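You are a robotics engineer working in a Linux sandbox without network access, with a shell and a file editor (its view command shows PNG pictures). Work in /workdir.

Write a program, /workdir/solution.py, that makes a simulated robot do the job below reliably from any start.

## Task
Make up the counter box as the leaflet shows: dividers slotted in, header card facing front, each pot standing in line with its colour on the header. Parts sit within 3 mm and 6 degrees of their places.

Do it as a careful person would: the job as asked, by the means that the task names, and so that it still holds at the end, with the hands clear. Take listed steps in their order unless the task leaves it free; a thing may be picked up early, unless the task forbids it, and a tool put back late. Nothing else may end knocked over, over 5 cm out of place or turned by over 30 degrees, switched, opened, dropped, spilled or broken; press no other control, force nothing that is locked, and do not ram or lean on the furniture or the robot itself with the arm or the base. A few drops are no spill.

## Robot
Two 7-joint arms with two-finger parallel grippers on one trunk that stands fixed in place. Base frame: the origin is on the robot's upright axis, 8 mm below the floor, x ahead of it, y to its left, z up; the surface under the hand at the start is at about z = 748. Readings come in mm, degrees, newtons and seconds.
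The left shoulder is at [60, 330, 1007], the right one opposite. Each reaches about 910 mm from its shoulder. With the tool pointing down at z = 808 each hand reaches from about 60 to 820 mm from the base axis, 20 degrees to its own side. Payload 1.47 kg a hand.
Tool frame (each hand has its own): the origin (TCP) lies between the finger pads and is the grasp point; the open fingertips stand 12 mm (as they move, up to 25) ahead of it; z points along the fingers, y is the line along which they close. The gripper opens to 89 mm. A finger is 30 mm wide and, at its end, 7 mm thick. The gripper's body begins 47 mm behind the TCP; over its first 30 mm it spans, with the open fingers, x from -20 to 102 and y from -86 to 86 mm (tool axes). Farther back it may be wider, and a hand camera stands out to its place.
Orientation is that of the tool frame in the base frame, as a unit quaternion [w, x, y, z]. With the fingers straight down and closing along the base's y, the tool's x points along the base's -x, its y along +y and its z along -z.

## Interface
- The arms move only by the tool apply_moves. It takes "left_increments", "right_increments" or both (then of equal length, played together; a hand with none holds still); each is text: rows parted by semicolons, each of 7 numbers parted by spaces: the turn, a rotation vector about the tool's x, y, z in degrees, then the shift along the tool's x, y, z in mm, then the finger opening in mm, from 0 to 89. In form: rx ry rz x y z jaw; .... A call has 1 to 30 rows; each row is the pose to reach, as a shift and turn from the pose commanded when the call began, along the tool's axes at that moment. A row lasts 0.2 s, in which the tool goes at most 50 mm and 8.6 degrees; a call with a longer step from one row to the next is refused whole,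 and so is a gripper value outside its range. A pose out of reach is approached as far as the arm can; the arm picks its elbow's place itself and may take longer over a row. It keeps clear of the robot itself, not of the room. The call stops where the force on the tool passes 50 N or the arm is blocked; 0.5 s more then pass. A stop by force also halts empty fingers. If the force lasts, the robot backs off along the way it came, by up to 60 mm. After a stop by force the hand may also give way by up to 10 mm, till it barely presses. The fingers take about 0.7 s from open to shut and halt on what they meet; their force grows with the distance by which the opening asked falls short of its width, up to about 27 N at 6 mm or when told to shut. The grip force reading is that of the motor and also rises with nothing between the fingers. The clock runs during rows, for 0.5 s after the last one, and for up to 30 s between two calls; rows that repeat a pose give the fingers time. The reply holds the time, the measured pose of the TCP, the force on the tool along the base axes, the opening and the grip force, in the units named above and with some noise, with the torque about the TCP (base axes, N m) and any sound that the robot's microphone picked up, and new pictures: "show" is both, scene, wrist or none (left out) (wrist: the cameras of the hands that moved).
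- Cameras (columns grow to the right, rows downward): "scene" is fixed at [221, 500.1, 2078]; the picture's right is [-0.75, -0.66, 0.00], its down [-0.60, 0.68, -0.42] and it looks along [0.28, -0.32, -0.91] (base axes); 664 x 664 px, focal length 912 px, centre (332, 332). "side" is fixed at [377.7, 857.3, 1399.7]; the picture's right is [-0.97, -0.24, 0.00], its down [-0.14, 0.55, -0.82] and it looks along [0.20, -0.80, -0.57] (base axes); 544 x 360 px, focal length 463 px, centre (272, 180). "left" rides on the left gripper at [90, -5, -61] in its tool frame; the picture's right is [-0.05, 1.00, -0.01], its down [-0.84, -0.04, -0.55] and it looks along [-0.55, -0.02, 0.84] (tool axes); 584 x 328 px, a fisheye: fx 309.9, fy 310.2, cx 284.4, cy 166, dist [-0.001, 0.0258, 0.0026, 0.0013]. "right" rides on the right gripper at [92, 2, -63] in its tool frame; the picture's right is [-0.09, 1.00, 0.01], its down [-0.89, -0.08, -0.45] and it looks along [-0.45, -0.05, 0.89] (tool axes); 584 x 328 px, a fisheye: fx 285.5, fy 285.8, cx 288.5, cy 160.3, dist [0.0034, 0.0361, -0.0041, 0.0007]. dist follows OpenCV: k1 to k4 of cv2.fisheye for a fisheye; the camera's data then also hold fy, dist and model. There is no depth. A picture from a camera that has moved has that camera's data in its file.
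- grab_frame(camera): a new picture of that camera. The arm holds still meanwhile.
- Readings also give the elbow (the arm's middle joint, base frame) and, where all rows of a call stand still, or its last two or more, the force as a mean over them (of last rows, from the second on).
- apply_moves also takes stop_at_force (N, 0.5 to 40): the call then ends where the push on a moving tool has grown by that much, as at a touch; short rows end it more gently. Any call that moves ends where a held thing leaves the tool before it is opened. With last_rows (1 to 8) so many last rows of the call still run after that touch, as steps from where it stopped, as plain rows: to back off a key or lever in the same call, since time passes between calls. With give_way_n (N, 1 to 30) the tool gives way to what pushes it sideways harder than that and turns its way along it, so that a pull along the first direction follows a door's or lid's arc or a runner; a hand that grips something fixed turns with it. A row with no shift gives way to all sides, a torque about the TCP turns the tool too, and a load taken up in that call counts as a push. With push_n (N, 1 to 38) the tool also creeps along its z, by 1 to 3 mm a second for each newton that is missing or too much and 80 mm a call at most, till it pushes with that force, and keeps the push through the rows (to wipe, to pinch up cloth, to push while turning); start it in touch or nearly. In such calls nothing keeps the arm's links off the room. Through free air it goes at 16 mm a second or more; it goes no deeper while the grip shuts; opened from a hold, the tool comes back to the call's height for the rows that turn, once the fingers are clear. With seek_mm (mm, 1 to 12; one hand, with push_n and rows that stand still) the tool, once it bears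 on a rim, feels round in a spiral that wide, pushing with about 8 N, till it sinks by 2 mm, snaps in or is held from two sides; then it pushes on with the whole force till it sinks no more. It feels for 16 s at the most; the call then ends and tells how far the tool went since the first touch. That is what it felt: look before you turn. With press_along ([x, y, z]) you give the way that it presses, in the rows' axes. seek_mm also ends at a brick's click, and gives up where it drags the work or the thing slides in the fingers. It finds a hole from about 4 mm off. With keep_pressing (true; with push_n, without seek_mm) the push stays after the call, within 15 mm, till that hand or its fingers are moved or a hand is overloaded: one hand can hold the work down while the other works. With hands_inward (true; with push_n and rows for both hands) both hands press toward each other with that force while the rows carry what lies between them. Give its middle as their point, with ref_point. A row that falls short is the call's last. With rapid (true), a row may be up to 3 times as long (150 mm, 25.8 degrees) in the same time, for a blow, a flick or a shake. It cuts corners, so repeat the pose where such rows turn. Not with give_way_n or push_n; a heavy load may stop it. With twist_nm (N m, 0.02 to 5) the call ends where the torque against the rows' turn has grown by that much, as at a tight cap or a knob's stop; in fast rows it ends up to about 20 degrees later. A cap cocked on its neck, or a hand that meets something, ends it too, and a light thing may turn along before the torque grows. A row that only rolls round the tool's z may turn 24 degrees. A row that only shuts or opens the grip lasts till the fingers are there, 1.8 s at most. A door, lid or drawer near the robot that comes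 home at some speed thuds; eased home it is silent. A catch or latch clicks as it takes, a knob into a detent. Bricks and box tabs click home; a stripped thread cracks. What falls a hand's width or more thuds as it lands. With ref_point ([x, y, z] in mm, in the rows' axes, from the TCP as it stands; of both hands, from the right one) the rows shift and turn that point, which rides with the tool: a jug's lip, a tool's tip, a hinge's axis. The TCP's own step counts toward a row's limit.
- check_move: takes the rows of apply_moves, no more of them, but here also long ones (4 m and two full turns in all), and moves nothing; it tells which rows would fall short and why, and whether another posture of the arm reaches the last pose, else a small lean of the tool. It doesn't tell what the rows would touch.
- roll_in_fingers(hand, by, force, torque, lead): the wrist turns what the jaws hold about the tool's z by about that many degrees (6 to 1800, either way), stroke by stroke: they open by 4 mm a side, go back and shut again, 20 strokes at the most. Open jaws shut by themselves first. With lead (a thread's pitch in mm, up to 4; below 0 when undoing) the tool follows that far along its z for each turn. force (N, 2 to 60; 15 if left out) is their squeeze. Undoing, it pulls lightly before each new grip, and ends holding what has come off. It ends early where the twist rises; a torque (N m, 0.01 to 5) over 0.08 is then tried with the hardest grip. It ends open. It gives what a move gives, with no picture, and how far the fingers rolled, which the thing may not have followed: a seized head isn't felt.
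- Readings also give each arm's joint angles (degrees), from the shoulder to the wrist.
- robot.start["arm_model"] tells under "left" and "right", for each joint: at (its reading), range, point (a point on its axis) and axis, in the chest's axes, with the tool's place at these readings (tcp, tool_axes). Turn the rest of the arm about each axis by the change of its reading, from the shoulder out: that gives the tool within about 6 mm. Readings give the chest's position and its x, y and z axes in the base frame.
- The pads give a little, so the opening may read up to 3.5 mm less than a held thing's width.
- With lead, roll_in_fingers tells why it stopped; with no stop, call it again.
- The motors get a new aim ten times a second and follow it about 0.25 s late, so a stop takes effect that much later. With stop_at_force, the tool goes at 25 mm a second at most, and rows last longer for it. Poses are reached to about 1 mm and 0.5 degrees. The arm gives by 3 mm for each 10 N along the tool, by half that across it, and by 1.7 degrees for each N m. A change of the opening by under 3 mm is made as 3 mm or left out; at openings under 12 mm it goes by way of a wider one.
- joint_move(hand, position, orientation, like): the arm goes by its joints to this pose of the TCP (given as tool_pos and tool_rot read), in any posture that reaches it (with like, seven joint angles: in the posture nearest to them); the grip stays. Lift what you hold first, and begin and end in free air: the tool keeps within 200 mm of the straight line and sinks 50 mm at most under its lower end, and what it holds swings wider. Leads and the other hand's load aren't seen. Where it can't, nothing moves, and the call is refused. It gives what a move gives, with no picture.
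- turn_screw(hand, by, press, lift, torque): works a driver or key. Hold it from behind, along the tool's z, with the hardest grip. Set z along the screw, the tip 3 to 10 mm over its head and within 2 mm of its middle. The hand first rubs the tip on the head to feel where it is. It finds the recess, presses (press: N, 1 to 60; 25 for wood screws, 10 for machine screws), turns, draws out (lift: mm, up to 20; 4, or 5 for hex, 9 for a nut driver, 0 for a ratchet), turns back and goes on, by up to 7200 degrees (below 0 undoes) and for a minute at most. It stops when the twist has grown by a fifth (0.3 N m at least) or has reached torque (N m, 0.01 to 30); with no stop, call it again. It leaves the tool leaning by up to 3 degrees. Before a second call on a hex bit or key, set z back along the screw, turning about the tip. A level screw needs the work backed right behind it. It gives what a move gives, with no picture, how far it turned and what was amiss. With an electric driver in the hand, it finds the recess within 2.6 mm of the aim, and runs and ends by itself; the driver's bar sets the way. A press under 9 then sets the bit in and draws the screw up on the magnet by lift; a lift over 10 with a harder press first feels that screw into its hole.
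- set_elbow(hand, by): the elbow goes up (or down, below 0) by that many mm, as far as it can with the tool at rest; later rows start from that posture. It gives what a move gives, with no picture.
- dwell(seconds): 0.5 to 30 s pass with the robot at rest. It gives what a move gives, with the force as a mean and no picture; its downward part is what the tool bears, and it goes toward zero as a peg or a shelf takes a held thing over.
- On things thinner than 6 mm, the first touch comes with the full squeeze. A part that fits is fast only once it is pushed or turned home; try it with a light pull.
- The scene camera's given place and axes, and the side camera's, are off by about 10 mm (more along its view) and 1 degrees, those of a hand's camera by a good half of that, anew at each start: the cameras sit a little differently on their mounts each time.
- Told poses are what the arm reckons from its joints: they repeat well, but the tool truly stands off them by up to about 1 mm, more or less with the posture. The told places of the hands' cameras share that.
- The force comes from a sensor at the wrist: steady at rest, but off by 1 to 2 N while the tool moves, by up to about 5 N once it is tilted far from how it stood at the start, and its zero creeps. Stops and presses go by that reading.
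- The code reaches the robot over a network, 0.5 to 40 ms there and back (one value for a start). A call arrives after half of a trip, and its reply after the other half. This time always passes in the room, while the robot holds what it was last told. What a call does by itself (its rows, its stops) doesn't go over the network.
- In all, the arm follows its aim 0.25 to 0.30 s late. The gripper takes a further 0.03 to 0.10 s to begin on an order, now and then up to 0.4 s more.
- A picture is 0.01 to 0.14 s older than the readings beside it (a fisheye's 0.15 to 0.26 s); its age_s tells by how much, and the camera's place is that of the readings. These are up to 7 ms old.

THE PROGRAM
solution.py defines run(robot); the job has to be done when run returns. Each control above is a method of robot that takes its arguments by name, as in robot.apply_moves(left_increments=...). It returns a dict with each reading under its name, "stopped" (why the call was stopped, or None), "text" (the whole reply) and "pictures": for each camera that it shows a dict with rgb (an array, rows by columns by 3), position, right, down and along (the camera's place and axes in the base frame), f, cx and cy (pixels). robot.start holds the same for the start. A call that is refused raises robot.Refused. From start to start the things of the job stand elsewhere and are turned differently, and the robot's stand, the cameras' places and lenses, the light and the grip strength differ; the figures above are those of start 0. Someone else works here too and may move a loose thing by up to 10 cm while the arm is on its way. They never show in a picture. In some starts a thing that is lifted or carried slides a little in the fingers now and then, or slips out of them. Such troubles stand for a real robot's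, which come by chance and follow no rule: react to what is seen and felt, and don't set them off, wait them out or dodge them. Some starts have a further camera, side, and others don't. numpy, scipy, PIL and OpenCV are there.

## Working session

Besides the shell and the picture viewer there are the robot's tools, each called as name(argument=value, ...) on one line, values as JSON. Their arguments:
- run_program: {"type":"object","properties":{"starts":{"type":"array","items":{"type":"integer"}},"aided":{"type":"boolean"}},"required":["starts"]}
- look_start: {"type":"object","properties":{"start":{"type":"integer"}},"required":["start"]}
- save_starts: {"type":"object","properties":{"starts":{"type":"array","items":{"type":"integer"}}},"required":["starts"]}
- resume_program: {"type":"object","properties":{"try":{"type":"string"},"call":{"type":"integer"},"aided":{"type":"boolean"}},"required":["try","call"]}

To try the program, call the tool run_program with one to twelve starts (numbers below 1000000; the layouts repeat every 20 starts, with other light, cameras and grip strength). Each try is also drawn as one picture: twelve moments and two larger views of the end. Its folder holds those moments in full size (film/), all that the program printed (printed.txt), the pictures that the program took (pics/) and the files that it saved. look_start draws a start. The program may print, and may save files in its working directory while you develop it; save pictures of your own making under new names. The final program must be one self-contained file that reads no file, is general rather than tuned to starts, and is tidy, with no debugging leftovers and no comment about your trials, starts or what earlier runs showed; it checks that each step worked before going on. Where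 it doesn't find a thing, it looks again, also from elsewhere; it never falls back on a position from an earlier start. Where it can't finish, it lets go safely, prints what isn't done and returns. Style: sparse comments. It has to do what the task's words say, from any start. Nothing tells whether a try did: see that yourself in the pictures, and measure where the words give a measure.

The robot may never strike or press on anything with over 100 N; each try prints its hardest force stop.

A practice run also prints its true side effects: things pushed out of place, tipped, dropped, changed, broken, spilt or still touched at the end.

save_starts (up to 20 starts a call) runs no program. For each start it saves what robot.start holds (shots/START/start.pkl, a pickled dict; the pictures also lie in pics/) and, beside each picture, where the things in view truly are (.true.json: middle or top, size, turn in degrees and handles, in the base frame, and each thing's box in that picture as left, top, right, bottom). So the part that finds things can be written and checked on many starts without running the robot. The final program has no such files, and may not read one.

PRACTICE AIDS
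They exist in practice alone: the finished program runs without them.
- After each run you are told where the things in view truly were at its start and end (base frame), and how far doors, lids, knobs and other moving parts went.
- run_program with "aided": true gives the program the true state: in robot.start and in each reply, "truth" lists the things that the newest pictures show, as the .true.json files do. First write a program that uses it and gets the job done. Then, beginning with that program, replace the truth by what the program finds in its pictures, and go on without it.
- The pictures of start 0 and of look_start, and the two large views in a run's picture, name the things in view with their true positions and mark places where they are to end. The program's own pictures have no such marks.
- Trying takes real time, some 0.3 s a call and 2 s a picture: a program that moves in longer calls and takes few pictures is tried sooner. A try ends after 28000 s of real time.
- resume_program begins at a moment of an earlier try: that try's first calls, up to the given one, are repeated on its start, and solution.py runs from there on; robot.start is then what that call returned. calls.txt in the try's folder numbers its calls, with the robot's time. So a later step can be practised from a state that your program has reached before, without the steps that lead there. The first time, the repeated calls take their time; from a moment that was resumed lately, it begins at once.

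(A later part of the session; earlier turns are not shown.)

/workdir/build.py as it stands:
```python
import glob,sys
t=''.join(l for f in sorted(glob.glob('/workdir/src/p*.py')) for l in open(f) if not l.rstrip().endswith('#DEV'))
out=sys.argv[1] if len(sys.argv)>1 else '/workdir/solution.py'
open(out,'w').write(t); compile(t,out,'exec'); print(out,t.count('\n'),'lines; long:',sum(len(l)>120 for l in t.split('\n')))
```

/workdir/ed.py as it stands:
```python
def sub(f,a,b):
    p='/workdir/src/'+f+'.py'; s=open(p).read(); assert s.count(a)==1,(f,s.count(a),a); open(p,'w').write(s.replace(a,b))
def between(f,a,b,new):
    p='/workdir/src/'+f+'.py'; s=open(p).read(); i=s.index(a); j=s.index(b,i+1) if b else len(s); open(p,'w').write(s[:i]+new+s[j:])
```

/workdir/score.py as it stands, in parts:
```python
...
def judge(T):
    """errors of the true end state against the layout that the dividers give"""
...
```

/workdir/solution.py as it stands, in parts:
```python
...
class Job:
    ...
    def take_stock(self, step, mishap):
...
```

run_program(starts=[1008,1009,1010,1011,1012,1013,1014,1015,1016,1017])

```text
start 1008: the program ran to its end; ended at 587 s after 429 calls; force stops 0; side effects: none; picture: runs/044_start1008/film.png
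truly, at the start (base frame, mm): long divider middle [762.0, -84.0, 771.0], turned 84.0 degrees; short divider middle [742.0, -258.0, 771.0], turned 171.0 degrees; short divider middle [736.0, -294.0, 771.0], turned -8.0 degrees; short divider middle [731.0, -329.0, 771.0], turned 171.0 degrees; short divider middle [726.0, -365.0, 771.0], turned 171.0 degrees; header card middle [823.0, 199.0, 815.0], turned -99.0 degrees; red bolt pot middle [671.0, 258.0, 775.0], turned -95.0 degrees; red bolt pot middle [635.0, -235.0, 775.0], turned -55.0 degrees; gold bolt pot middle [484.0, -118.0, 775.0], turned -38.0 degrees; gold bolt pot middle [470.0, 182.0, 775.0], turned -12.0 degrees; green bolt pot middle [565.0, 200.0, 775.0], turned 83.0 degrees; green bolt pot middle [742.0, 240.0, 775.0], turned 96.0 degrees; blue bolt pot middle [606.0, -322.0, 775.0], turned 143.0 degrees; blue bolt pot middle [670.0, 177.0, 775.0], turned 169.0 degrees; purple bolt pot middle [747.0, 118.0, 775.0], turned -158.0 degrees; purple bolt pot middle [482.0, -295.0, 775.0], turned -95.0 degrees
truly, at the end (base frame, mm): long divider middle [616.0, -29.0, 772.0], turned 85.0 degrees; short divider middle [623.0, 50.0, 772.0], turned 175.0 degrees; short divider middle [618.0, -3.0, 772.0], turned -5.0 degrees; short divider middle [613.0, -56.0, 772.0], turned 174.0 degrees; short divider middle [609.0, -108.0, 772.0], turned 175.0 degrees; header card middle [675.0, -35.0, 816.0], turned -95.0 degrees; red bolt pot middle [600.0, 80.0, 782.0], turned -140.0 degrees; red bolt pot middle [653.0, 73.0, 782.0], turned 5.0 degrees; gold bolt pot middle [647.0, 21.0, 782.0], turned -22.0 degrees; gold bolt pot middle [594.0, 26.0, 782.0], turned -12.0 degrees; green bolt pot middle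 [642.0, -31.0, 782.0], turned 113.0 degrees; green bolt pot middle [589.0, -26.0, 782.0], turned 6.0 degrees; blue bolt pot middle [636.0, -85.0, 782.0], turned 144.0 degrees; blue bolt pot middle [585.0, -79.0, 782.0], turned 169.0 degrees; purple bolt pot middle [580.0, -132.0, 782.0], turned -143.0 degrees; purple bolt pot middle [633.0, -138.0, 782.0], turned -35.0 degrees
The counter box is made up.

start 1009: the program ran to its end; ended at 693 s after 506 calls; force stops 0; side effects: none; picture: runs/044_start1009/film.png
truly, at the start (base frame, mm): long divider middle [748.0, -1.0, 772.0], turned 100.0 degrees; short divider middle [771.0, -226.0, 772.0], turned -179.0 degrees; short divider middle [772.0, -262.0, 772.0], turned -178.0 degrees; short divider middle [773.0, -298.0, 772.0], turned -178.0 degrees; short divider middle [774.0, -334.0, 772.0], turned -178.0 degrees; header card middle [784.0, 182.0, 816.0], turned -80.0 degrees; red bolt pot middle [622.0, 265.0, 776.0], turned -63.0 degrees; red bolt pot middle [679.0, -226.0, 776.0], turned -27.0 degrees; gold bolt pot middle [483.0, -235.0, 776.0], turned -30.0 degrees; gold bolt pot middle [488.0, 138.0, 776.0], turned -7.0 degrees; green bolt pot middle [491.0, 28.0, 776.0], turned 96.0 degrees; green bolt pot middle [713.0, 286.0, 776.0], turned 52.0 degrees; blue bolt pot middle [660.0, -360.0, 776.0], turned 170.0 degrees; blue bolt pot middle [589.0, 206.0, 776.0], turned -166.0 degrees; purple bolt pot middle [682.0, 213.0, 776.0], turned -150.0 degrees; purple bolt pot middle [466.0, -293.0, 776.0], turned -97.0 degrees
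truly, at the end (base frame, mm): long divider middle [622.0, -34.0, 773.0], turned 93.0 degrees; short divider middle [617.0, 45.0, 773.0], turned -177.0 degrees; short divider middle [620.0, -8.0, 773.0], turned -177.0 degrees; short divider middle [623.0, -61.0, 773.0], turned -177.0 degrees; short divider middle [626.0, -114.0, 773.0], turned -177.0 degrees; header card middle [681.0, -31.0, 817.0], turned -87.0 degrees; red bolt pot middle [589.0, 71.0, 783.0], turned -108.0 degrees; red bolt pot middle [643.0, 73.0, 783.0], turned 3.0 degrees; gold bolt pot middle [645.0, 20.0, 783.0], turned 30.0 degrees; gold bolt pot middle [592.0, 18.0, 783.0], turned -7.0 degrees; green bolt pot middle [649.0, -32.0, 783.0], turned 97.0 degrees; green bolt pot middle [595.0, -36.0, 783.0], turned -78.0 degrees; blue bolt pot middle [651.0, -85.0, 783.0], turned -130.0 degrees; blue bolt pot middle [598.0, -88.0, 783.0], turned 179.0 degrees; purple bolt pot middle [602.0, -141.0, 783.0], turned -135.0 degrees; purple bolt pot middle [654.0, -139.0, 783.0], turned -158.0 degrees
The counter box is made up.

start 1010: the program ran to its end; ended at 712 s after 545 calls; force stops 0; side effects: none; picture: runs/044_start1010/film.png
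truly, at the start (base frame, mm): long divider middle [739.0, -147.0, 773.0], turned 78.0 degrees; short divider middle [703.0, -343.0, 773.0], turned -178.0 degrees; short divider middle [704.0, -379.0, 773.0], turned -178.0 degrees; short divider middle [705.0, -415.0, 773.0], turned -178.0 degrees; short divider middle [706.0, -451.0, 773.0], turned -178.0 degrees; header card middle [838.0, 69.0, 816.0], turned -90.0 degrees; red bolt pot middle [684.0, 167.0, 777.0], turned -99.0 degrees; red bolt pot middle [612.0, -341.0, 777.0], turned -80.0 degrees; gold bolt pot middle [460.0, -322.0, 777.0], turned -74.0 degrees; gold bolt pot middle [527.0, 116.0, 777.0], turned -9.0 degrees; green bolt pot middle [510.0, 36.0, 777.0], turned -77.0 degrees; green bolt pot middle [752.0, 127.0, 777.0], turned 96.0 degrees; blue bolt pot middle [609.0, -411.0, 777.0], turned 110.0 degrees; blue bolt pot middle [623.0, 90.0, 777.0], turned 136.0 degrees; purple bolt pot middle [760.0, 58.0, 777.0], turned 175.0 degrees; purple bolt pot middle [535.0, -394.0, 777.0], turned -145.0 degrees
truly, at the end (base frame, mm): long divider middle [614.0, -138.0, 774.0], turned 81.0 degrees; short divider middle [626.0, -59.0, 774.0], turned 171.0 degrees; short divider middle [619.0, -112.0, 774.0], turned 171.0 degrees; short divider middle [610.0, -164.0, 774.0], turned 171.0 degrees; short divider middle [601.0, -217.0, 774.0], turned 171.0 degrees; header card middle [673.0, -148.0, 817.0], turned -99.0 degrees; red bolt pot middle [605.0, -28.0, 784.0], turned -101.0 degrees; red bolt pot middle [657.0, -38.0, 784.0], turned -34.0 degrees; gold bolt pot middle [596.0, -81.0, 784.0], turned -89.0 degrees; gold bolt pot middle [649.0, -89.0, 784.0], turned -24.0 degrees; green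 bolt pot middle [640.0, -143.0, 784.0], turned -32.0 degrees; green bolt pot middle [589.0, -134.0, 784.0], turned 81.0 degrees; blue bolt pot middle [631.0, -195.0, 784.0], turned 95.0 degrees; blue bolt pot middle [579.0, -186.0, 784.0], turned 121.0 degrees; purple bolt pot middle [571.0, -239.0, 784.0], turned -170.0 degrees; purple bolt pot middle [624.0, -247.0, 784.0], turned -101.0 degrees
The counter box is made up.

start 1011: the program ran to its end; ended at 696 s after 512 calls; force stops 0; side effects: none; picture: runs/044_start1011/film.png
truly, at the start (base frame, mm): long divider middle [772.0, 7.0, 762.0], turned 70.0 degrees; short divider middle [727.0, -222.0, 762.0], turned -169.0 degrees; short divider middle [734.0, -257.0, 762.0], turned -169.0 degrees; short divider middle [741.0, -293.0, 762.0], turned -169.0 degrees; short divider middle [748.0, -328.0, 762.0], turned -169.0 degrees; header card middle [880.0, 147.0, 805.0], turned -84.0 degrees; red bolt pot middle [686.0, 257.0, 766.0], turned -90.0 degrees; red bolt pot middle [638.0, -212.0, 766.0], turned -63.0 degrees; gold bolt pot middle [448.0, -195.0, 766.0], turned -43.0 degrees; gold bolt pot middle [484.0, 203.0, 766.0], turned 17.0 degrees; green bolt pot middle [605.0, 211.0, 766.0], turned 111.0 degrees; green bolt pot middle [740.0, 266.0, 766.0], turned 94.0 degrees; blue bolt pot middle [620.0, -310.0, 766.0], turned 141.0 degrees; blue bolt pot middle [656.0, 200.0, 766.0], turned 169.0 degrees; purple bolt pot middle [746.0, 209.0, 766.0], turned -163.0 degrees; purple bolt pot middle [546.0, -315.0, 766.0], turned -107.0 degrees
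truly, at the end (base frame, mm): long divider middle [632.0, -18.0, 763.0], turned 85.0 degrees; short divider middle [638.0, 60.0, 763.0], turned 175.0 degrees; short divider middle [634.0, 8.0, 763.0], turned 175.0 degrees; short divider middle [629.0, -45.0, 763.0], turned 175.0 degrees; short divider middle [624.0, -98.0, 763.0], turned 175.0 degrees; header card middle [692.0, -24.0, 806.0], turned -95.0 degrees; red bolt pot middle [668.0, 85.0, 773.0], turned -30.0 degrees; red bolt pot middle [615.0, 89.0, 773.0], turned -93.0 degrees; gold bolt pot middle [610.0, 36.0, 773.0], turned -43.0 degrees; gold bolt pot middle [663.0, 32.0, 773.0], turned 17.0 degrees; green bolt pot middle [658.0, -20.0, 773.0], turned 50.0 degrees; green bolt pot middle [605.0, -16.0, 773.0], turned -102.0 degrees; blue bolt pot middle [653.0, -74.0, 773.0], turned 140.0 degrees; blue bolt pot middle [601.0, -69.0, 773.0], turned 154.0 degrees; purple bolt pot middle [649.0, -126.0, 773.0], turned -163.0 degrees; purple bolt pot middle [597.0, -123.0, 773.0], turned -61.0 degrees
The counter box is made up.

start 1012: the program ran to its end; ended at 841 s after 564 calls; force stops 0; side effects: none; picture: runs/044_start1012/film.png
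truly, at the start (base frame, mm): long divider middle [712.0, -23.0, 771.0], turned 82.0 degrees; short divider middle [735.0, -200.0, 771.0], turned -172.0 degrees; short divider middle [740.0, -235.0, 771.0], turned -172.0 degrees; short divider middle [745.0, -271.0, 771.0], turned -172.0 degrees; short divider middle [750.0, -307.0, 771.0], turned -172.0 degrees; header card middle [775.0, 196.0, 814.0], turned -67.0 degrees; red bolt pot middle [599.0, 262.0, 775.0], turned -90.0 degrees; red bolt pot middle [621.0, -209.0, 775.0], turned -42.0 degrees; gold bolt pot middle [476.0, -154.0, 775.0], turned -26.0 degrees; gold bolt pot middle [430.0, 163.0, 775.0], turned 25.0 degrees; green bolt pot middle [443.0, 66.0, 775.0], turned 93.0 degrees; green bolt pot middle [674.0, 280.0, 775.0], turned 122.0 degrees; blue bolt pot middle [627.0, -295.0, 775.0], turned 132.0 degrees; blue bolt pot middle [613.0, 202.0, 775.0], turned -176.0 degrees; purple bolt pot middle [675.0, 217.0, 775.0], turned -153.0 degrees; purple bolt pot middle [486.0, -248.0, 775.0], turned -136.0 degrees
truly, at the end (base frame, mm): long divider middle [593.0, -13.0, 772.0], turned 92.0 degrees; short divider middle [590.0, 66.0, 772.0], turned -178.0 degrees; short divider middle [592.0, 13.0, 772.0], turned -178.0 degrees; short divider middle [594.0, -40.0, 772.0], turned -178.0 degrees; short divider middle [596.0, -93.0, 772.0], turned -178.0 degrees; header card middle [654.0, -11.0, 815.0], turned -88.0 degrees; red bolt pot middle [564.0, 92.0, 782.0], turned -135.0 degrees; red bolt pot middle [616.0, 94.0, 782.0], turned -13.0 degrees; gold bolt pot middle [565.0, 39.0, 782.0], turned -26.0 degrees; gold bolt pot middle [617.0, 40.0, 782.0], turned 86.0 degrees; green bolt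 pot middle [620.0, -12.0, 782.0], turned 93.0 degrees; green bolt pot middle [568.0, -14.0, 782.0], turned 47.0 degrees; blue bolt pot middle [622.0, -66.0, 782.0], turned -168.0 degrees; blue bolt pot middle [569.0, -67.0, 782.0], turned 139.0 degrees; purple bolt pot middle [571.0, -119.0, 782.0], turned 177.0 degrees; purple bolt pot middle [623.0, -119.0, 782.0], turned -167.0 degrees
The counter box is made up.

start 1013: the program ran to its end; ended at 611 s after 436 calls; force stops 0; side effects: none; picture: runs/044_start1013/film.png
truly, at the start (base frame, mm): long divider middle [754.0, -152.0, 765.0], turned 93.0 degrees; short divider middle [727.0, -391.0, 765.0], turned 173.0 degrees; short divider middle [723.0, -426.0, 765.0], turned 173.0 degrees; short divider middle [718.0, -462.0, 765.0], turned 173.0 degrees; short divider middle [714.0, -498.0, 765.0], turned 173.0 degrees; header card middle [887.0, 28.0, 809.0], turned -100.0 degrees; red bolt pot middle [678.0, 170.0, 769.0], turned -176.0 degrees; red bolt pot middle [618.0, -349.0, 769.0], turned -61.0 degrees; gold bolt pot middle [472.0, -301.0, 769.0], turned -37.0 degrees; gold bolt pot middle [497.0, 42.0, 769.0], turned 50.0 degrees; green bolt pot middle [592.0, 107.0, 769.0], turned 77.0 degrees; green bolt pot middle [810.0, 129.0, 769.0], turned 127.0 degrees; blue bolt pot middle [611.0, -436.0, 769.0], turned 168.0 degrees; blue bolt pot middle [662.0, 108.0, 769.0], turned -174.0 degrees; purple bolt pot middle [745.0, 64.0, 769.0], turned -176.0 degrees; purple bolt pot middle [547.0, -414.0, 769.0], turned -152.0 degrees
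truly, at the end (base frame, mm): long divider middle [623.0, -130.0, 766.0], turned 82.0 degrees; short divider middle [634.0, -51.0, 766.0], turned 172.0 degrees; short divider middle [627.0, -103.0, 766.0], turned 172.0 degrees; short divider middle [619.0, -156.0, 766.0], turned 172.0 degrees; short divider middle [612.0, -208.0, 766.0], turned 172.0 degrees; header card middle [683.0, -138.0, 810.0], turned -98.0 degrees; red bolt pot middle [612.0, -21.0, 776.0], turned 124.0 degrees; red bolt pot middle [664.0, -28.0, 776.0], turned -16.0 degrees; gold bolt pot middle [604.0, -73.0, 776.0], turned -52.0 degrees; gold bolt pot middle [656.0, -80.0, 776.0], turned 35.0 degrees; green bolt pot middle [649.0, -133.0, 776.0], turned 122.0 degrees; green bolt pot middle [597.0, -127.0, 776.0], turned 37.0 degrees; blue bolt pot middle [642.0, -187.0, 776.0], turned 153.0 degrees; blue bolt pot middle [589.0, -178.0, 776.0], turned 156.0 degrees; purple bolt pot middle [584.0, -231.0, 776.0], turned -161.0 degrees; purple bolt pot middle [635.0, -239.0, 776.0], turned -107.0 degrees
The counter box is made up.

start 1014: the program ran to its end; ended at 657 s after 483 calls; force stops 0; side effects: none; picture: runs/044_start1014/film.png
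truly, at the start (base frame, mm): long divider middle [776.0, -254.0, 770.0], turned 91.0 degrees; short divider middle [729.0, -451.0, 770.0], turned 158.0 degrees; short divider middle [715.0, -484.0, 770.0], turned 158.0 degrees; short divider middle [702.0, -518.0, 770.0], turned 158.0 degrees; short divider middle [688.0, -551.0, 770.0], turned 158.0 degrees; header card middle [871.0, -54.0, 814.0], turned -100.0 degrees; red bolt pot middle [711.0, 99.0, 774.0], turned -71.0 degrees; red bolt pot middle [609.0, -401.0, 774.0], turned -60.0 degrees; gold bolt pot middle [477.0, -348.0, 774.0], turned -36.0 degrees; gold bolt pot middle [646.0, 61.0, 774.0], turned 15.0 degrees; green bolt pot middle [557.0, -17.0, 774.0], turned -26.0 degrees; green bolt pot middle [781.0, 42.0, 774.0], turned 118.0 degrees; blue bolt pot middle [611.0, -492.0, 774.0], turned 117.0 degrees; blue bolt pot middle [682.0, 18.0, 774.0], turned 52.0 degrees; purple bolt pot middle [751.0, -23.0, 774.0], turned 130.0 degrees; purple bolt pot middle [470.0, -484.0, 774.0], turned -174.0 degrees
truly, at the end (base frame, mm): long divider middle [627.0, -205.0, 771.0], turned 78.0 degrees; short divider middle [642.0, -127.0, 771.0], turned 168.0 degrees; short divider middle [632.0, -179.0, 771.0], turned 168.0 degrees; short divider middle [621.0, -231.0, 771.0], turned 168.0 degrees; short divider middle [610.0, -282.0, 771.0], turned 168.0 degrees; header card middle [686.0, -216.0, 815.0], turned -102.0 degrees; red bolt pot middle [622.0, -95.0, 781.0], turned -131.0 degrees; red bolt pot middle [674.0, -108.0, 781.0], turned -15.0 degrees; gold bolt pot middle [664.0, -158.0, 781.0], turned -37.0 degrees; gold bolt pot middle [612.0, -148.0, 781.0], turned 15.0 degrees; green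 bolt pot middle [653.0, -209.0, 781.0], turned 19.0 degrees; green bolt pot middle [601.0, -199.0, 781.0], turned 28.0 degrees; blue bolt pot middle [642.0, -263.0, 781.0], turned 117.0 degrees; blue bolt pot middle [589.0, -251.0, 781.0], turned 37.0 degrees; purple bolt pot middle [579.0, -304.0, 781.0], turned 160.0 degrees; purple bolt pot middle [631.0, -315.0, 781.0], turned 111.0 degrees
The counter box is made up.

start 1015: the program ran to its end; ended at 700 s after 503 calls; force stops 0; side effects: none; picture: runs/044_start1015/film.png
truly, at the start (base frame, mm): long divider middle [739.0, -31.0, 769.0], turned 85.0 degrees; short divider middle [746.0, -227.0, 769.0], turned 177.0 degrees; short divider middle [744.0, -263.0, 769.0], turned 177.0 degrees; short divider middle [742.0, -299.0, 769.0], turned 177.0 degrees; short divider middle [740.0, -335.0, 769.0], turned 177.0 degrees; header card middle [845.0, 159.0, 812.0], turned -95.0 degrees; red bolt pot middle [663.0, 254.0, 773.0], turned -110.0 degrees; red bolt pot middle [631.0, -222.0, 773.0], turned 113.0 degrees; gold bolt pot middle [473.0, -211.0, 773.0], turned -15.0 degrees; gold bolt pot middle [585.0, 260.0, 773.0], turned 12.0 degrees; green bolt pot middle [515.0, 115.0, 773.0], turned 55.0 degrees; green bolt pot middle [759.0, 299.0, 773.0], turned 89.0 degrees; blue bolt pot middle [625.0, -312.0, 773.0], turned -54.0 degrees; blue bolt pot middle [558.0, 211.0, 773.0], turned 174.0 degrees; purple bolt pot middle [738.0, 171.0, 773.0], turned -168.0 degrees; purple bolt pot middle [554.0, -245.0, 773.0], turned -145.0 degrees
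truly, at the end (base frame, mm): long divider middle [624.0, -23.0, 770.0], turned 87.0 degrees; short divider middle [628.0, 56.0, 770.0], turned 177.0 degrees; short divider middle [625.0, 4.0, 770.0], turned 177.0 degrees; short divider middle [622.0, -49.0, 770.0], turned 177.0 degrees; short divider middle [620.0, -102.0, 770.0], turned 177.0 degrees; header card middle [684.0, -26.0, 813.0], turned -93.0 degrees; red bolt pot middle [657.0, 82.0, 780.0], turned -172.0 degrees; red bolt pot middle [604.0, 84.0, 780.0], turned 128.0 degrees; gold bolt pot middle [654.0, 29.0, 780.0], turned -15.0 degrees; gold bolt pot middle [601.0, 32.0, 780.0], turned 11.0 degrees; green bolt pot middle [650.0, -25.0, 780.0], turned 114.0 degrees; green bolt pot middle [597.0, -22.0, 780.0], turned 29.0 degrees; blue bolt pot middle [648.0, -78.0, 780.0], turned -54.0 degrees; blue bolt pot middle [594.0, -74.0, 780.0], turned 143.0 degrees; purple bolt pot middle [645.0, -131.0, 780.0], turned 132.0 degrees; purple bolt pot middle [591.0, -128.0, 780.0], turned 53.0 degrees
The counter box is made up.

start 1016: the program ran to its end; ended at 871 s after 618 calls; force stops 0; side effects: none; picture: runs/044_start1016/film.png
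truly, at the start (base frame, mm): long divider middle [754.0, -114.0, 766.0], turned 80.0 degrees; short divider middle [737.0, -349.0, 766.0], turned 166.0 degrees; short divider middle [728.0, -383.0, 766.0], turned 166.0 degrees; short divider middle [719.0, -418.0, 766.0], turned 166.0 degrees; short divider middle [711.0, -453.0, 766.0], turned 166.0 degrees; header card middle [821.0, 109.0, 809.0], turned -94.0 degrees; red bolt pot middle [682.0, 155.0, 770.0], turned -87.0 degrees; red bolt pot middle [610.0, -312.0, 770.0], turned -47.0 degrees; gold bolt pot middle [555.0, -305.0, 770.0], turned -24.0 degrees; gold bolt pot middle [499.0, 49.0, 770.0], turned 6.0 degrees; green bolt pot middle [468.0, 1.0, 770.0], turned -8.0 degrees; green bolt pot middle [708.0, 229.0, 770.0], turned 32.0 degrees; blue bolt pot middle [614.0, -402.0, 770.0], turned 94.0 degrees; blue bolt pot middle [618.0, 115.0, 770.0], turned 171.0 degrees; purple bolt pot middle [732.0, 95.0, 770.0], turned -178.0 degrees; purple bolt pot middle [432.0, -360.0, 770.0], turned -140.0 degrees
truly, at the end (base frame, mm): long divider middle [621.0, -105.0, 767.0], turned 83.0 degrees; short divider middle [629.0, -26.0, 767.0], turned 173.0 degrees; short divider middle [624.0, -78.0, 767.0], turned 173.0 degrees; short divider middle [618.0, -131.0, 767.0], turned 173.0 degrees; short divider middle [611.0, -183.0, 767.0], turned 173.0 degrees; header card middle [681.0, -111.0, 810.0], turned -96.0 degrees; red bolt pot middle [658.0, -2.0, 777.0], turned -58.0 degrees; red bolt pot middle [606.0, 5.0, 777.0], turned 43.0 degrees; gold bolt pot middle [600.0, -49.0, 777.0], turned -69.0 degrees; gold bolt pot middle [652.0, -54.0, 777.0], turned -84.0 degrees; green bolt pot middle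 [594.0, -102.0, 777.0], turned -8.0 degrees; green bolt pot middle [647.0, -107.0, 777.0], turned -27.0 degrees; blue bolt pot middle [588.0, -154.0, 777.0], turned -163.0 degrees; blue bolt pot middle [640.0, -160.0, 777.0], turned 110.0 degrees; purple bolt pot middle [582.0, -208.0, 777.0], turned -179.0 degrees; purple bolt pot middle [636.0, -214.0, 777.0], turned -81.0 degrees
The counter box is made up.

start 1017: the program ran to its end; ended at 545 s after 409 calls; force stops 0; side effects: none; picture: runs/044_start1017/film.png
truly, at the start (base frame, mm): long divider middle [761.0, -14.0, 764.0], turned 86.0 degrees; short divider middle [772.0, -247.0, 764.0], turned 152.0 degrees; short divider middle [756.0, -279.0, 764.0], turned 152.0 degrees; short divider middle [739.0, -310.0, 764.0], turned 152.0 degrees; short divider middle [722.0, -342.0, 764.0], turned 152.0 degrees; header card middle [824.0, 161.0, 808.0], turned -88.0 degrees; red bolt pot middle [680.0, 276.0, 768.0], turned -16.0 degrees; red bolt pot middle [657.0, -199.0, 768.0], turned -46.0 degrees; gold bolt pot middle [501.0, -227.0, 768.0], turned -16.0 degrees; gold bolt pot middle [538.0, 312.0, 768.0], turned 5.0 degrees; green bolt pot middle [547.0, 229.0, 768.0], turned 50.0 degrees; green bolt pot middle [771.0, 296.0, 768.0], turned -43.0 degrees; blue bolt pot middle [648.0, -287.0, 768.0], turned 145.0 degrees; blue bolt pot middle [629.0, 207.0, 768.0], turned 133.0 degrees; purple bolt pot middle [724.0, 225.0, 768.0], turned -157.0 degrees; purple bolt pot middle [556.0, -232.0, 768.0], turned -141.0 degrees
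truly, at the end (base frame, mm): long divider middle [641.0, 0.0, 765.0], turned 87.0 degrees; short divider middle [646.0, 79.0, 765.0], turned 176.0 degrees; short divider middle [643.0, 26.0, 765.0], turned 177.0 degrees; short divider middle [640.0, -27.0, 765.0], turned 177.0 degrees; short divider middle [636.0, -80.0, 765.0], turned 177.0 degrees; header card middle [702.0, -4.0, 809.0], turned -94.0 degrees; red bolt pot middle [620.0, 107.0, 775.0], turned -60.0 degrees; red bolt pot middle [674.0, 103.0, 775.0], turned 14.0 degrees; gold bolt pot middle [671.0, 51.0, 775.0], turned 15.0 degrees; gold bolt pot middle [618.0, 55.0, 775.0], turned 5.0 degrees; green bolt pot middle [667.0, -2.0, 775.0], turned 80.0 degrees; green bolt pot middle [614.0, 1.0, 775.0], turned -104.0 degrees; blue bolt pot middle [664.0, -55.0, 775.0], turned 145.0 degrees; blue bolt pot middle [612.0, -51.0, 775.0], turned 102.0 degrees; purple bolt pot middle [609.0, -105.0, 775.0], turned 143.0 degrees; purple bolt pot middle [662.0, -108.0, 775.0], turned -81.0 degrees
The counter box is made up.
```

```bash
cd /workdir && cat > tmp/e044.py <<'E'
import sys; sys.path.insert(0,'/workdir')
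import numpy as np
from score import judge
N=['long']+['short']*4+['head']+[c+' pot' for c in('red','gold','green','blue','purple') for _ in 'ab']
D={
1008:("616 -29 772;623 50 772;618 -3 772;613 -56 772;609 -108 772;675 -35 816;600 80 782;653 73 782;647 21 782;594 26 782;642 -31 782;589 -26 782;636 -85 782;585 -79 782;580 -132 782;633 -138 782",(85,175,-5,174,175,-95)),
1009:("622 -34 773;617 45 773;620 -8 773;623 -61 773;626 -114 773;681 -31 817;589 71 783;643 73 783;645 20 783;592 18 783;649 -32 783;595 -36 783;651 -85 783;598 -88 783;602 -141 783;654 -139 783",(93,-177,-177,-177,-177,-87)),
1010:("614 -138 774;626 -59 774;619 -112 774;610 -164 774;601 -217 774;673 -148 817;605 -28 784;657 -38 784;596 -81 784;649 -89 784;640 -143 784;589 -134 784;631 -195 784;579 -186 784;571 -239 784;624 -247 784",(81,171,171,171,171,-99)),
1011:("632 -18 763;638 60 763;634 8 763;629 -45 763;624 -98 763;692 -24 806;668 85 773;615 89 773;610 36 773;663 32 773;658 -20 773;605 -16 773;653 -74 773;601 -69 773;649 -126 773;597 -123 773",(85,175,175,175,175,-95)),
1012:("593 -13 772;590 66 772;592 13 772;594 -40 772;596 -93 772;654 -11 815;564 92 782;616 94 782;565 39 782;617 40 782;620 -12 782;568 -14 782;622 -66 782;569 -67 782;571 -119 782;623 -119 782",(92,-178,-178,-178,-178,-88)),
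1013:("623 -130 766;634 -51 766;627 -103 766;619 -156 766;612 -208 766;683 -138 810;612 -21 776;664 -28 776;604 -73 776;656 -80 776;649 -133 776;597 -127 776;642 -187 776;589 -178 776;584 -231 776;635 -239 776",(82,172,172,172,172,-98)),
1014:("627 -205 771;642 -127 771;632 -179 771;621 -231 771;610 -282 771;686 -216 815;622 -95 781;674 -108 781;664 -158 781;612 -148 781;653 -209 781;601 -199 781;642 -263 781;589 -251 781;579 -304 781;631 -315 781",(78,168,168,168,168,-102)),
1015:("624 -23 770;628 56 770;625 4 770;622 -49 770;620 -102 770;684 -26 813;657 82 780;604 84 780;654 29 780;601 32 780;650 -25 780;597 -22 780;648 -78 780;594 -74 780;645 -131 780;591 -128 780",(87,177,177,177,177,-93)),
1016:("621 -105 767;629 -26 767;624 -78 767;618 -131 767;611 -183 767;681 -111 810;658 -2 777;606 5 777;600 -49 777;652 -54 777;594 -102 777;647 -107 777;588 -154 777;640 -160 777;582 -208 777;636 -214 777",(83,173,173,173,173,-96)),
1017:("641 0 765;646 79 765;643 26 765;640 -27 765;636 -80 765;702 -4 809;620 107 775;674 103 775;671 51 775;618 55 775;667 -2 775;614 1 775;664 -55 775;612 -51 775;609 -105 775;662 -108 775",(87,176,177,177,177,-94))}
for k,(s,y) in D.items():
    P=[[float(v) for v in r.split()] for r in s.split(';')]
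    d=np.subtract(P[1],P[4]); a=np.degrees(np.arctan2(d[1],d[0]))
    e=[(y[0]-a+90)%180-90]+[(v-a)%180-90 for v in y[1:5]]+[(y[5]-a)%360-180]
    print(k,judge([dict(name=n,centre=p) for n,p in zip(N,P)]),'turn %.1f'%np.abs(e).max())
E
python tmp/e044.py; ls runs/044_start1016 runs/044_start1016/pics | head -20; for d in runs/044_start*; do echo $d $(cut -d' ' -f4- $d/calls.txt | sort | uniq -c | tr -s ' \n' ' '); done
python - <<'E'
import cv2,glob,numpy as np
ims=[]
for d in sorted(glob.glob('/workdir/runs/044_start*')):
    im=cv2.imread(sorted(glob.glob(d+'/film/*'))[-1]); im=im[90:490,90:570].copy(); cv2.putText(im,d[-4:],(4,18),0,.6,(0,255,255),2); ims.append(im)
ims+=[ims[0]*0]*2
cv2.imwrite('/workdir/tmp/a.png',np.vstack([np.hstack(ims[i:i+4]) for i in(0,4,8)]))
E
```

```text
1008 GOOD long 0.4 short 0.5 head 0.8 pot 1.8 pots 10 turn 0.9
1009 GOOD long 0.7 short 0.1 head 0.7 pot 1.4 pots 10 turn 0.2
1010 GOOD long 0.0 short 0.8 head 0.8 pot 1.2 pots 10 turn 0.0
1011 GOOD long 1.1 short 0.5 head 1.1 pot 1.9 pots 10 turn 0.1
1012 GOOD long 0.5 short 0.1 head 1.2 pot 1.6 pots 10 turn 0.2
1013 GOOD long 0.5 short 0.4 head 0.8 pot 2.1 pots 10 turn 0.0
1014 GOOD long 0.8 short 0.6 head 1.4 pot 1.7 pots 10 turn 0.3
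1015 GOOD long 0.4 short 0.7 head 0.6 pot 1.4 pots 10 turn 0.1
1016 GOOD long 0.7 short 0.7 head 1.1 pot 1.7 pots 10 turn 0.5
1017 GOOD long 0.6 short 0.4 head 1.0 pot 1.4 pots 10 turn 0.6
runs/044_start1016:
calls.txt
film
film.png
pics
printed.txt
solution.py

runs/044_start1016/pics:
000_left.json
000_left.png
000_right.json
000_right.png
000_scene.json
000_scene.png
000_side.json
000_side.png
008_left.json
008_left.png
013_left.json
runs/044_start1008 309 apply_moves 79 grab_frame 41 joint_move
runs/044_start1009 349 apply_moves 96 grab_frame 61 joint_move
runs/044_start1010 387 apply_moves 104 grab_frame 54 joint_move
runs/044_start1011 361 apply_moves 98 grab_frame 53 joint_move
runs/044_start1012 382 apply_moves 11 check_move 104 grab_frame 67 joint_move
runs/044_start1013 317 apply_moves 79 grab_frame 40 joint_move
runs/044_start1014 334 apply_moves 93 grab_frame 56 joint_move
runs/044_start1015 350 apply_moves 96 grab_frame 57 joint_move
runs/044_start1016 423 apply_moves 119 grab_frame 76 joint_move
runs/044_start1017 291 apply_moves 79 grab_frame 39 joint_move
```

View /workdir/tmp/a.png

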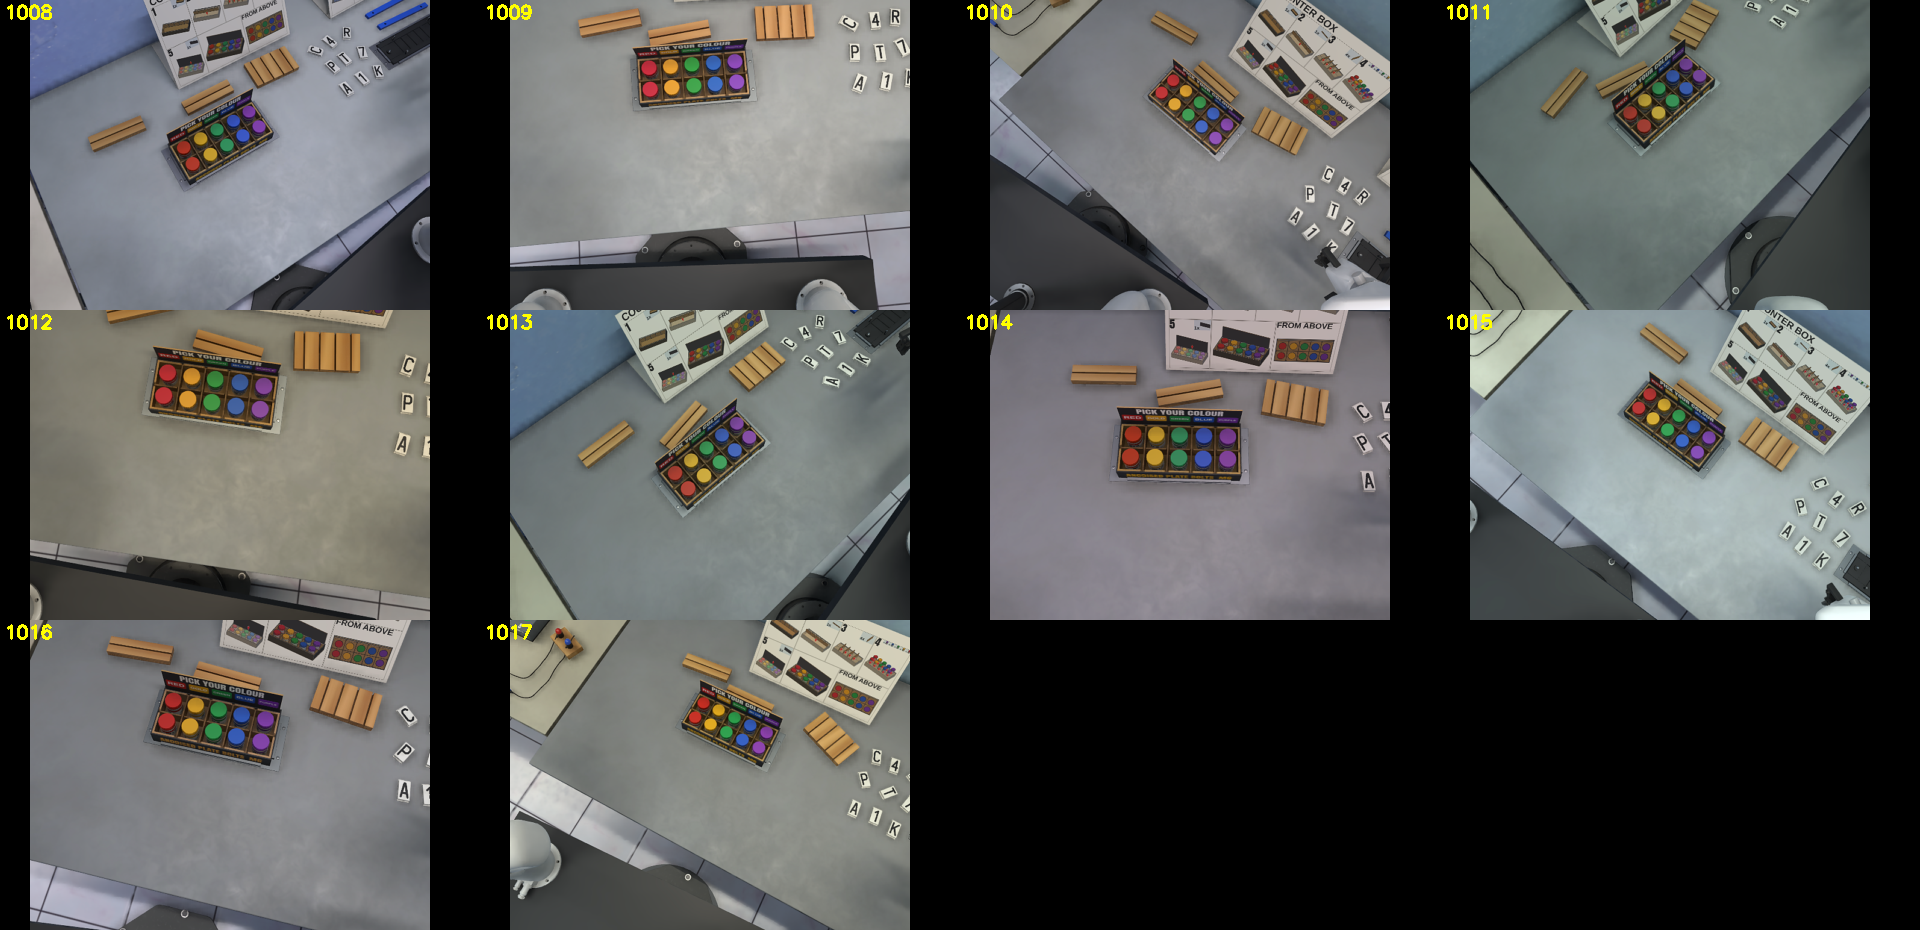

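```bash
cd /workdir && python - <<'E'
from ed import sub
sub('pz_main','''                if mishap:
                    self.take_stock(step, mishap)
''','''                if mishap:
                    print(f"Trying again: {mishap}.")
                    self.take_stock(step, mishap)
''')
E
python build.py && cp solution.py tmp/final_v4.py && grep -n -i '""".*\(start\|trial\|earlier\|run\b\|tried\)' solution.py
```

```text
/workdir/solution.py 2570 lines; long: 0
1111:        """Groups of poses to start from: right below where the card fell, then along the lines that show."""
```

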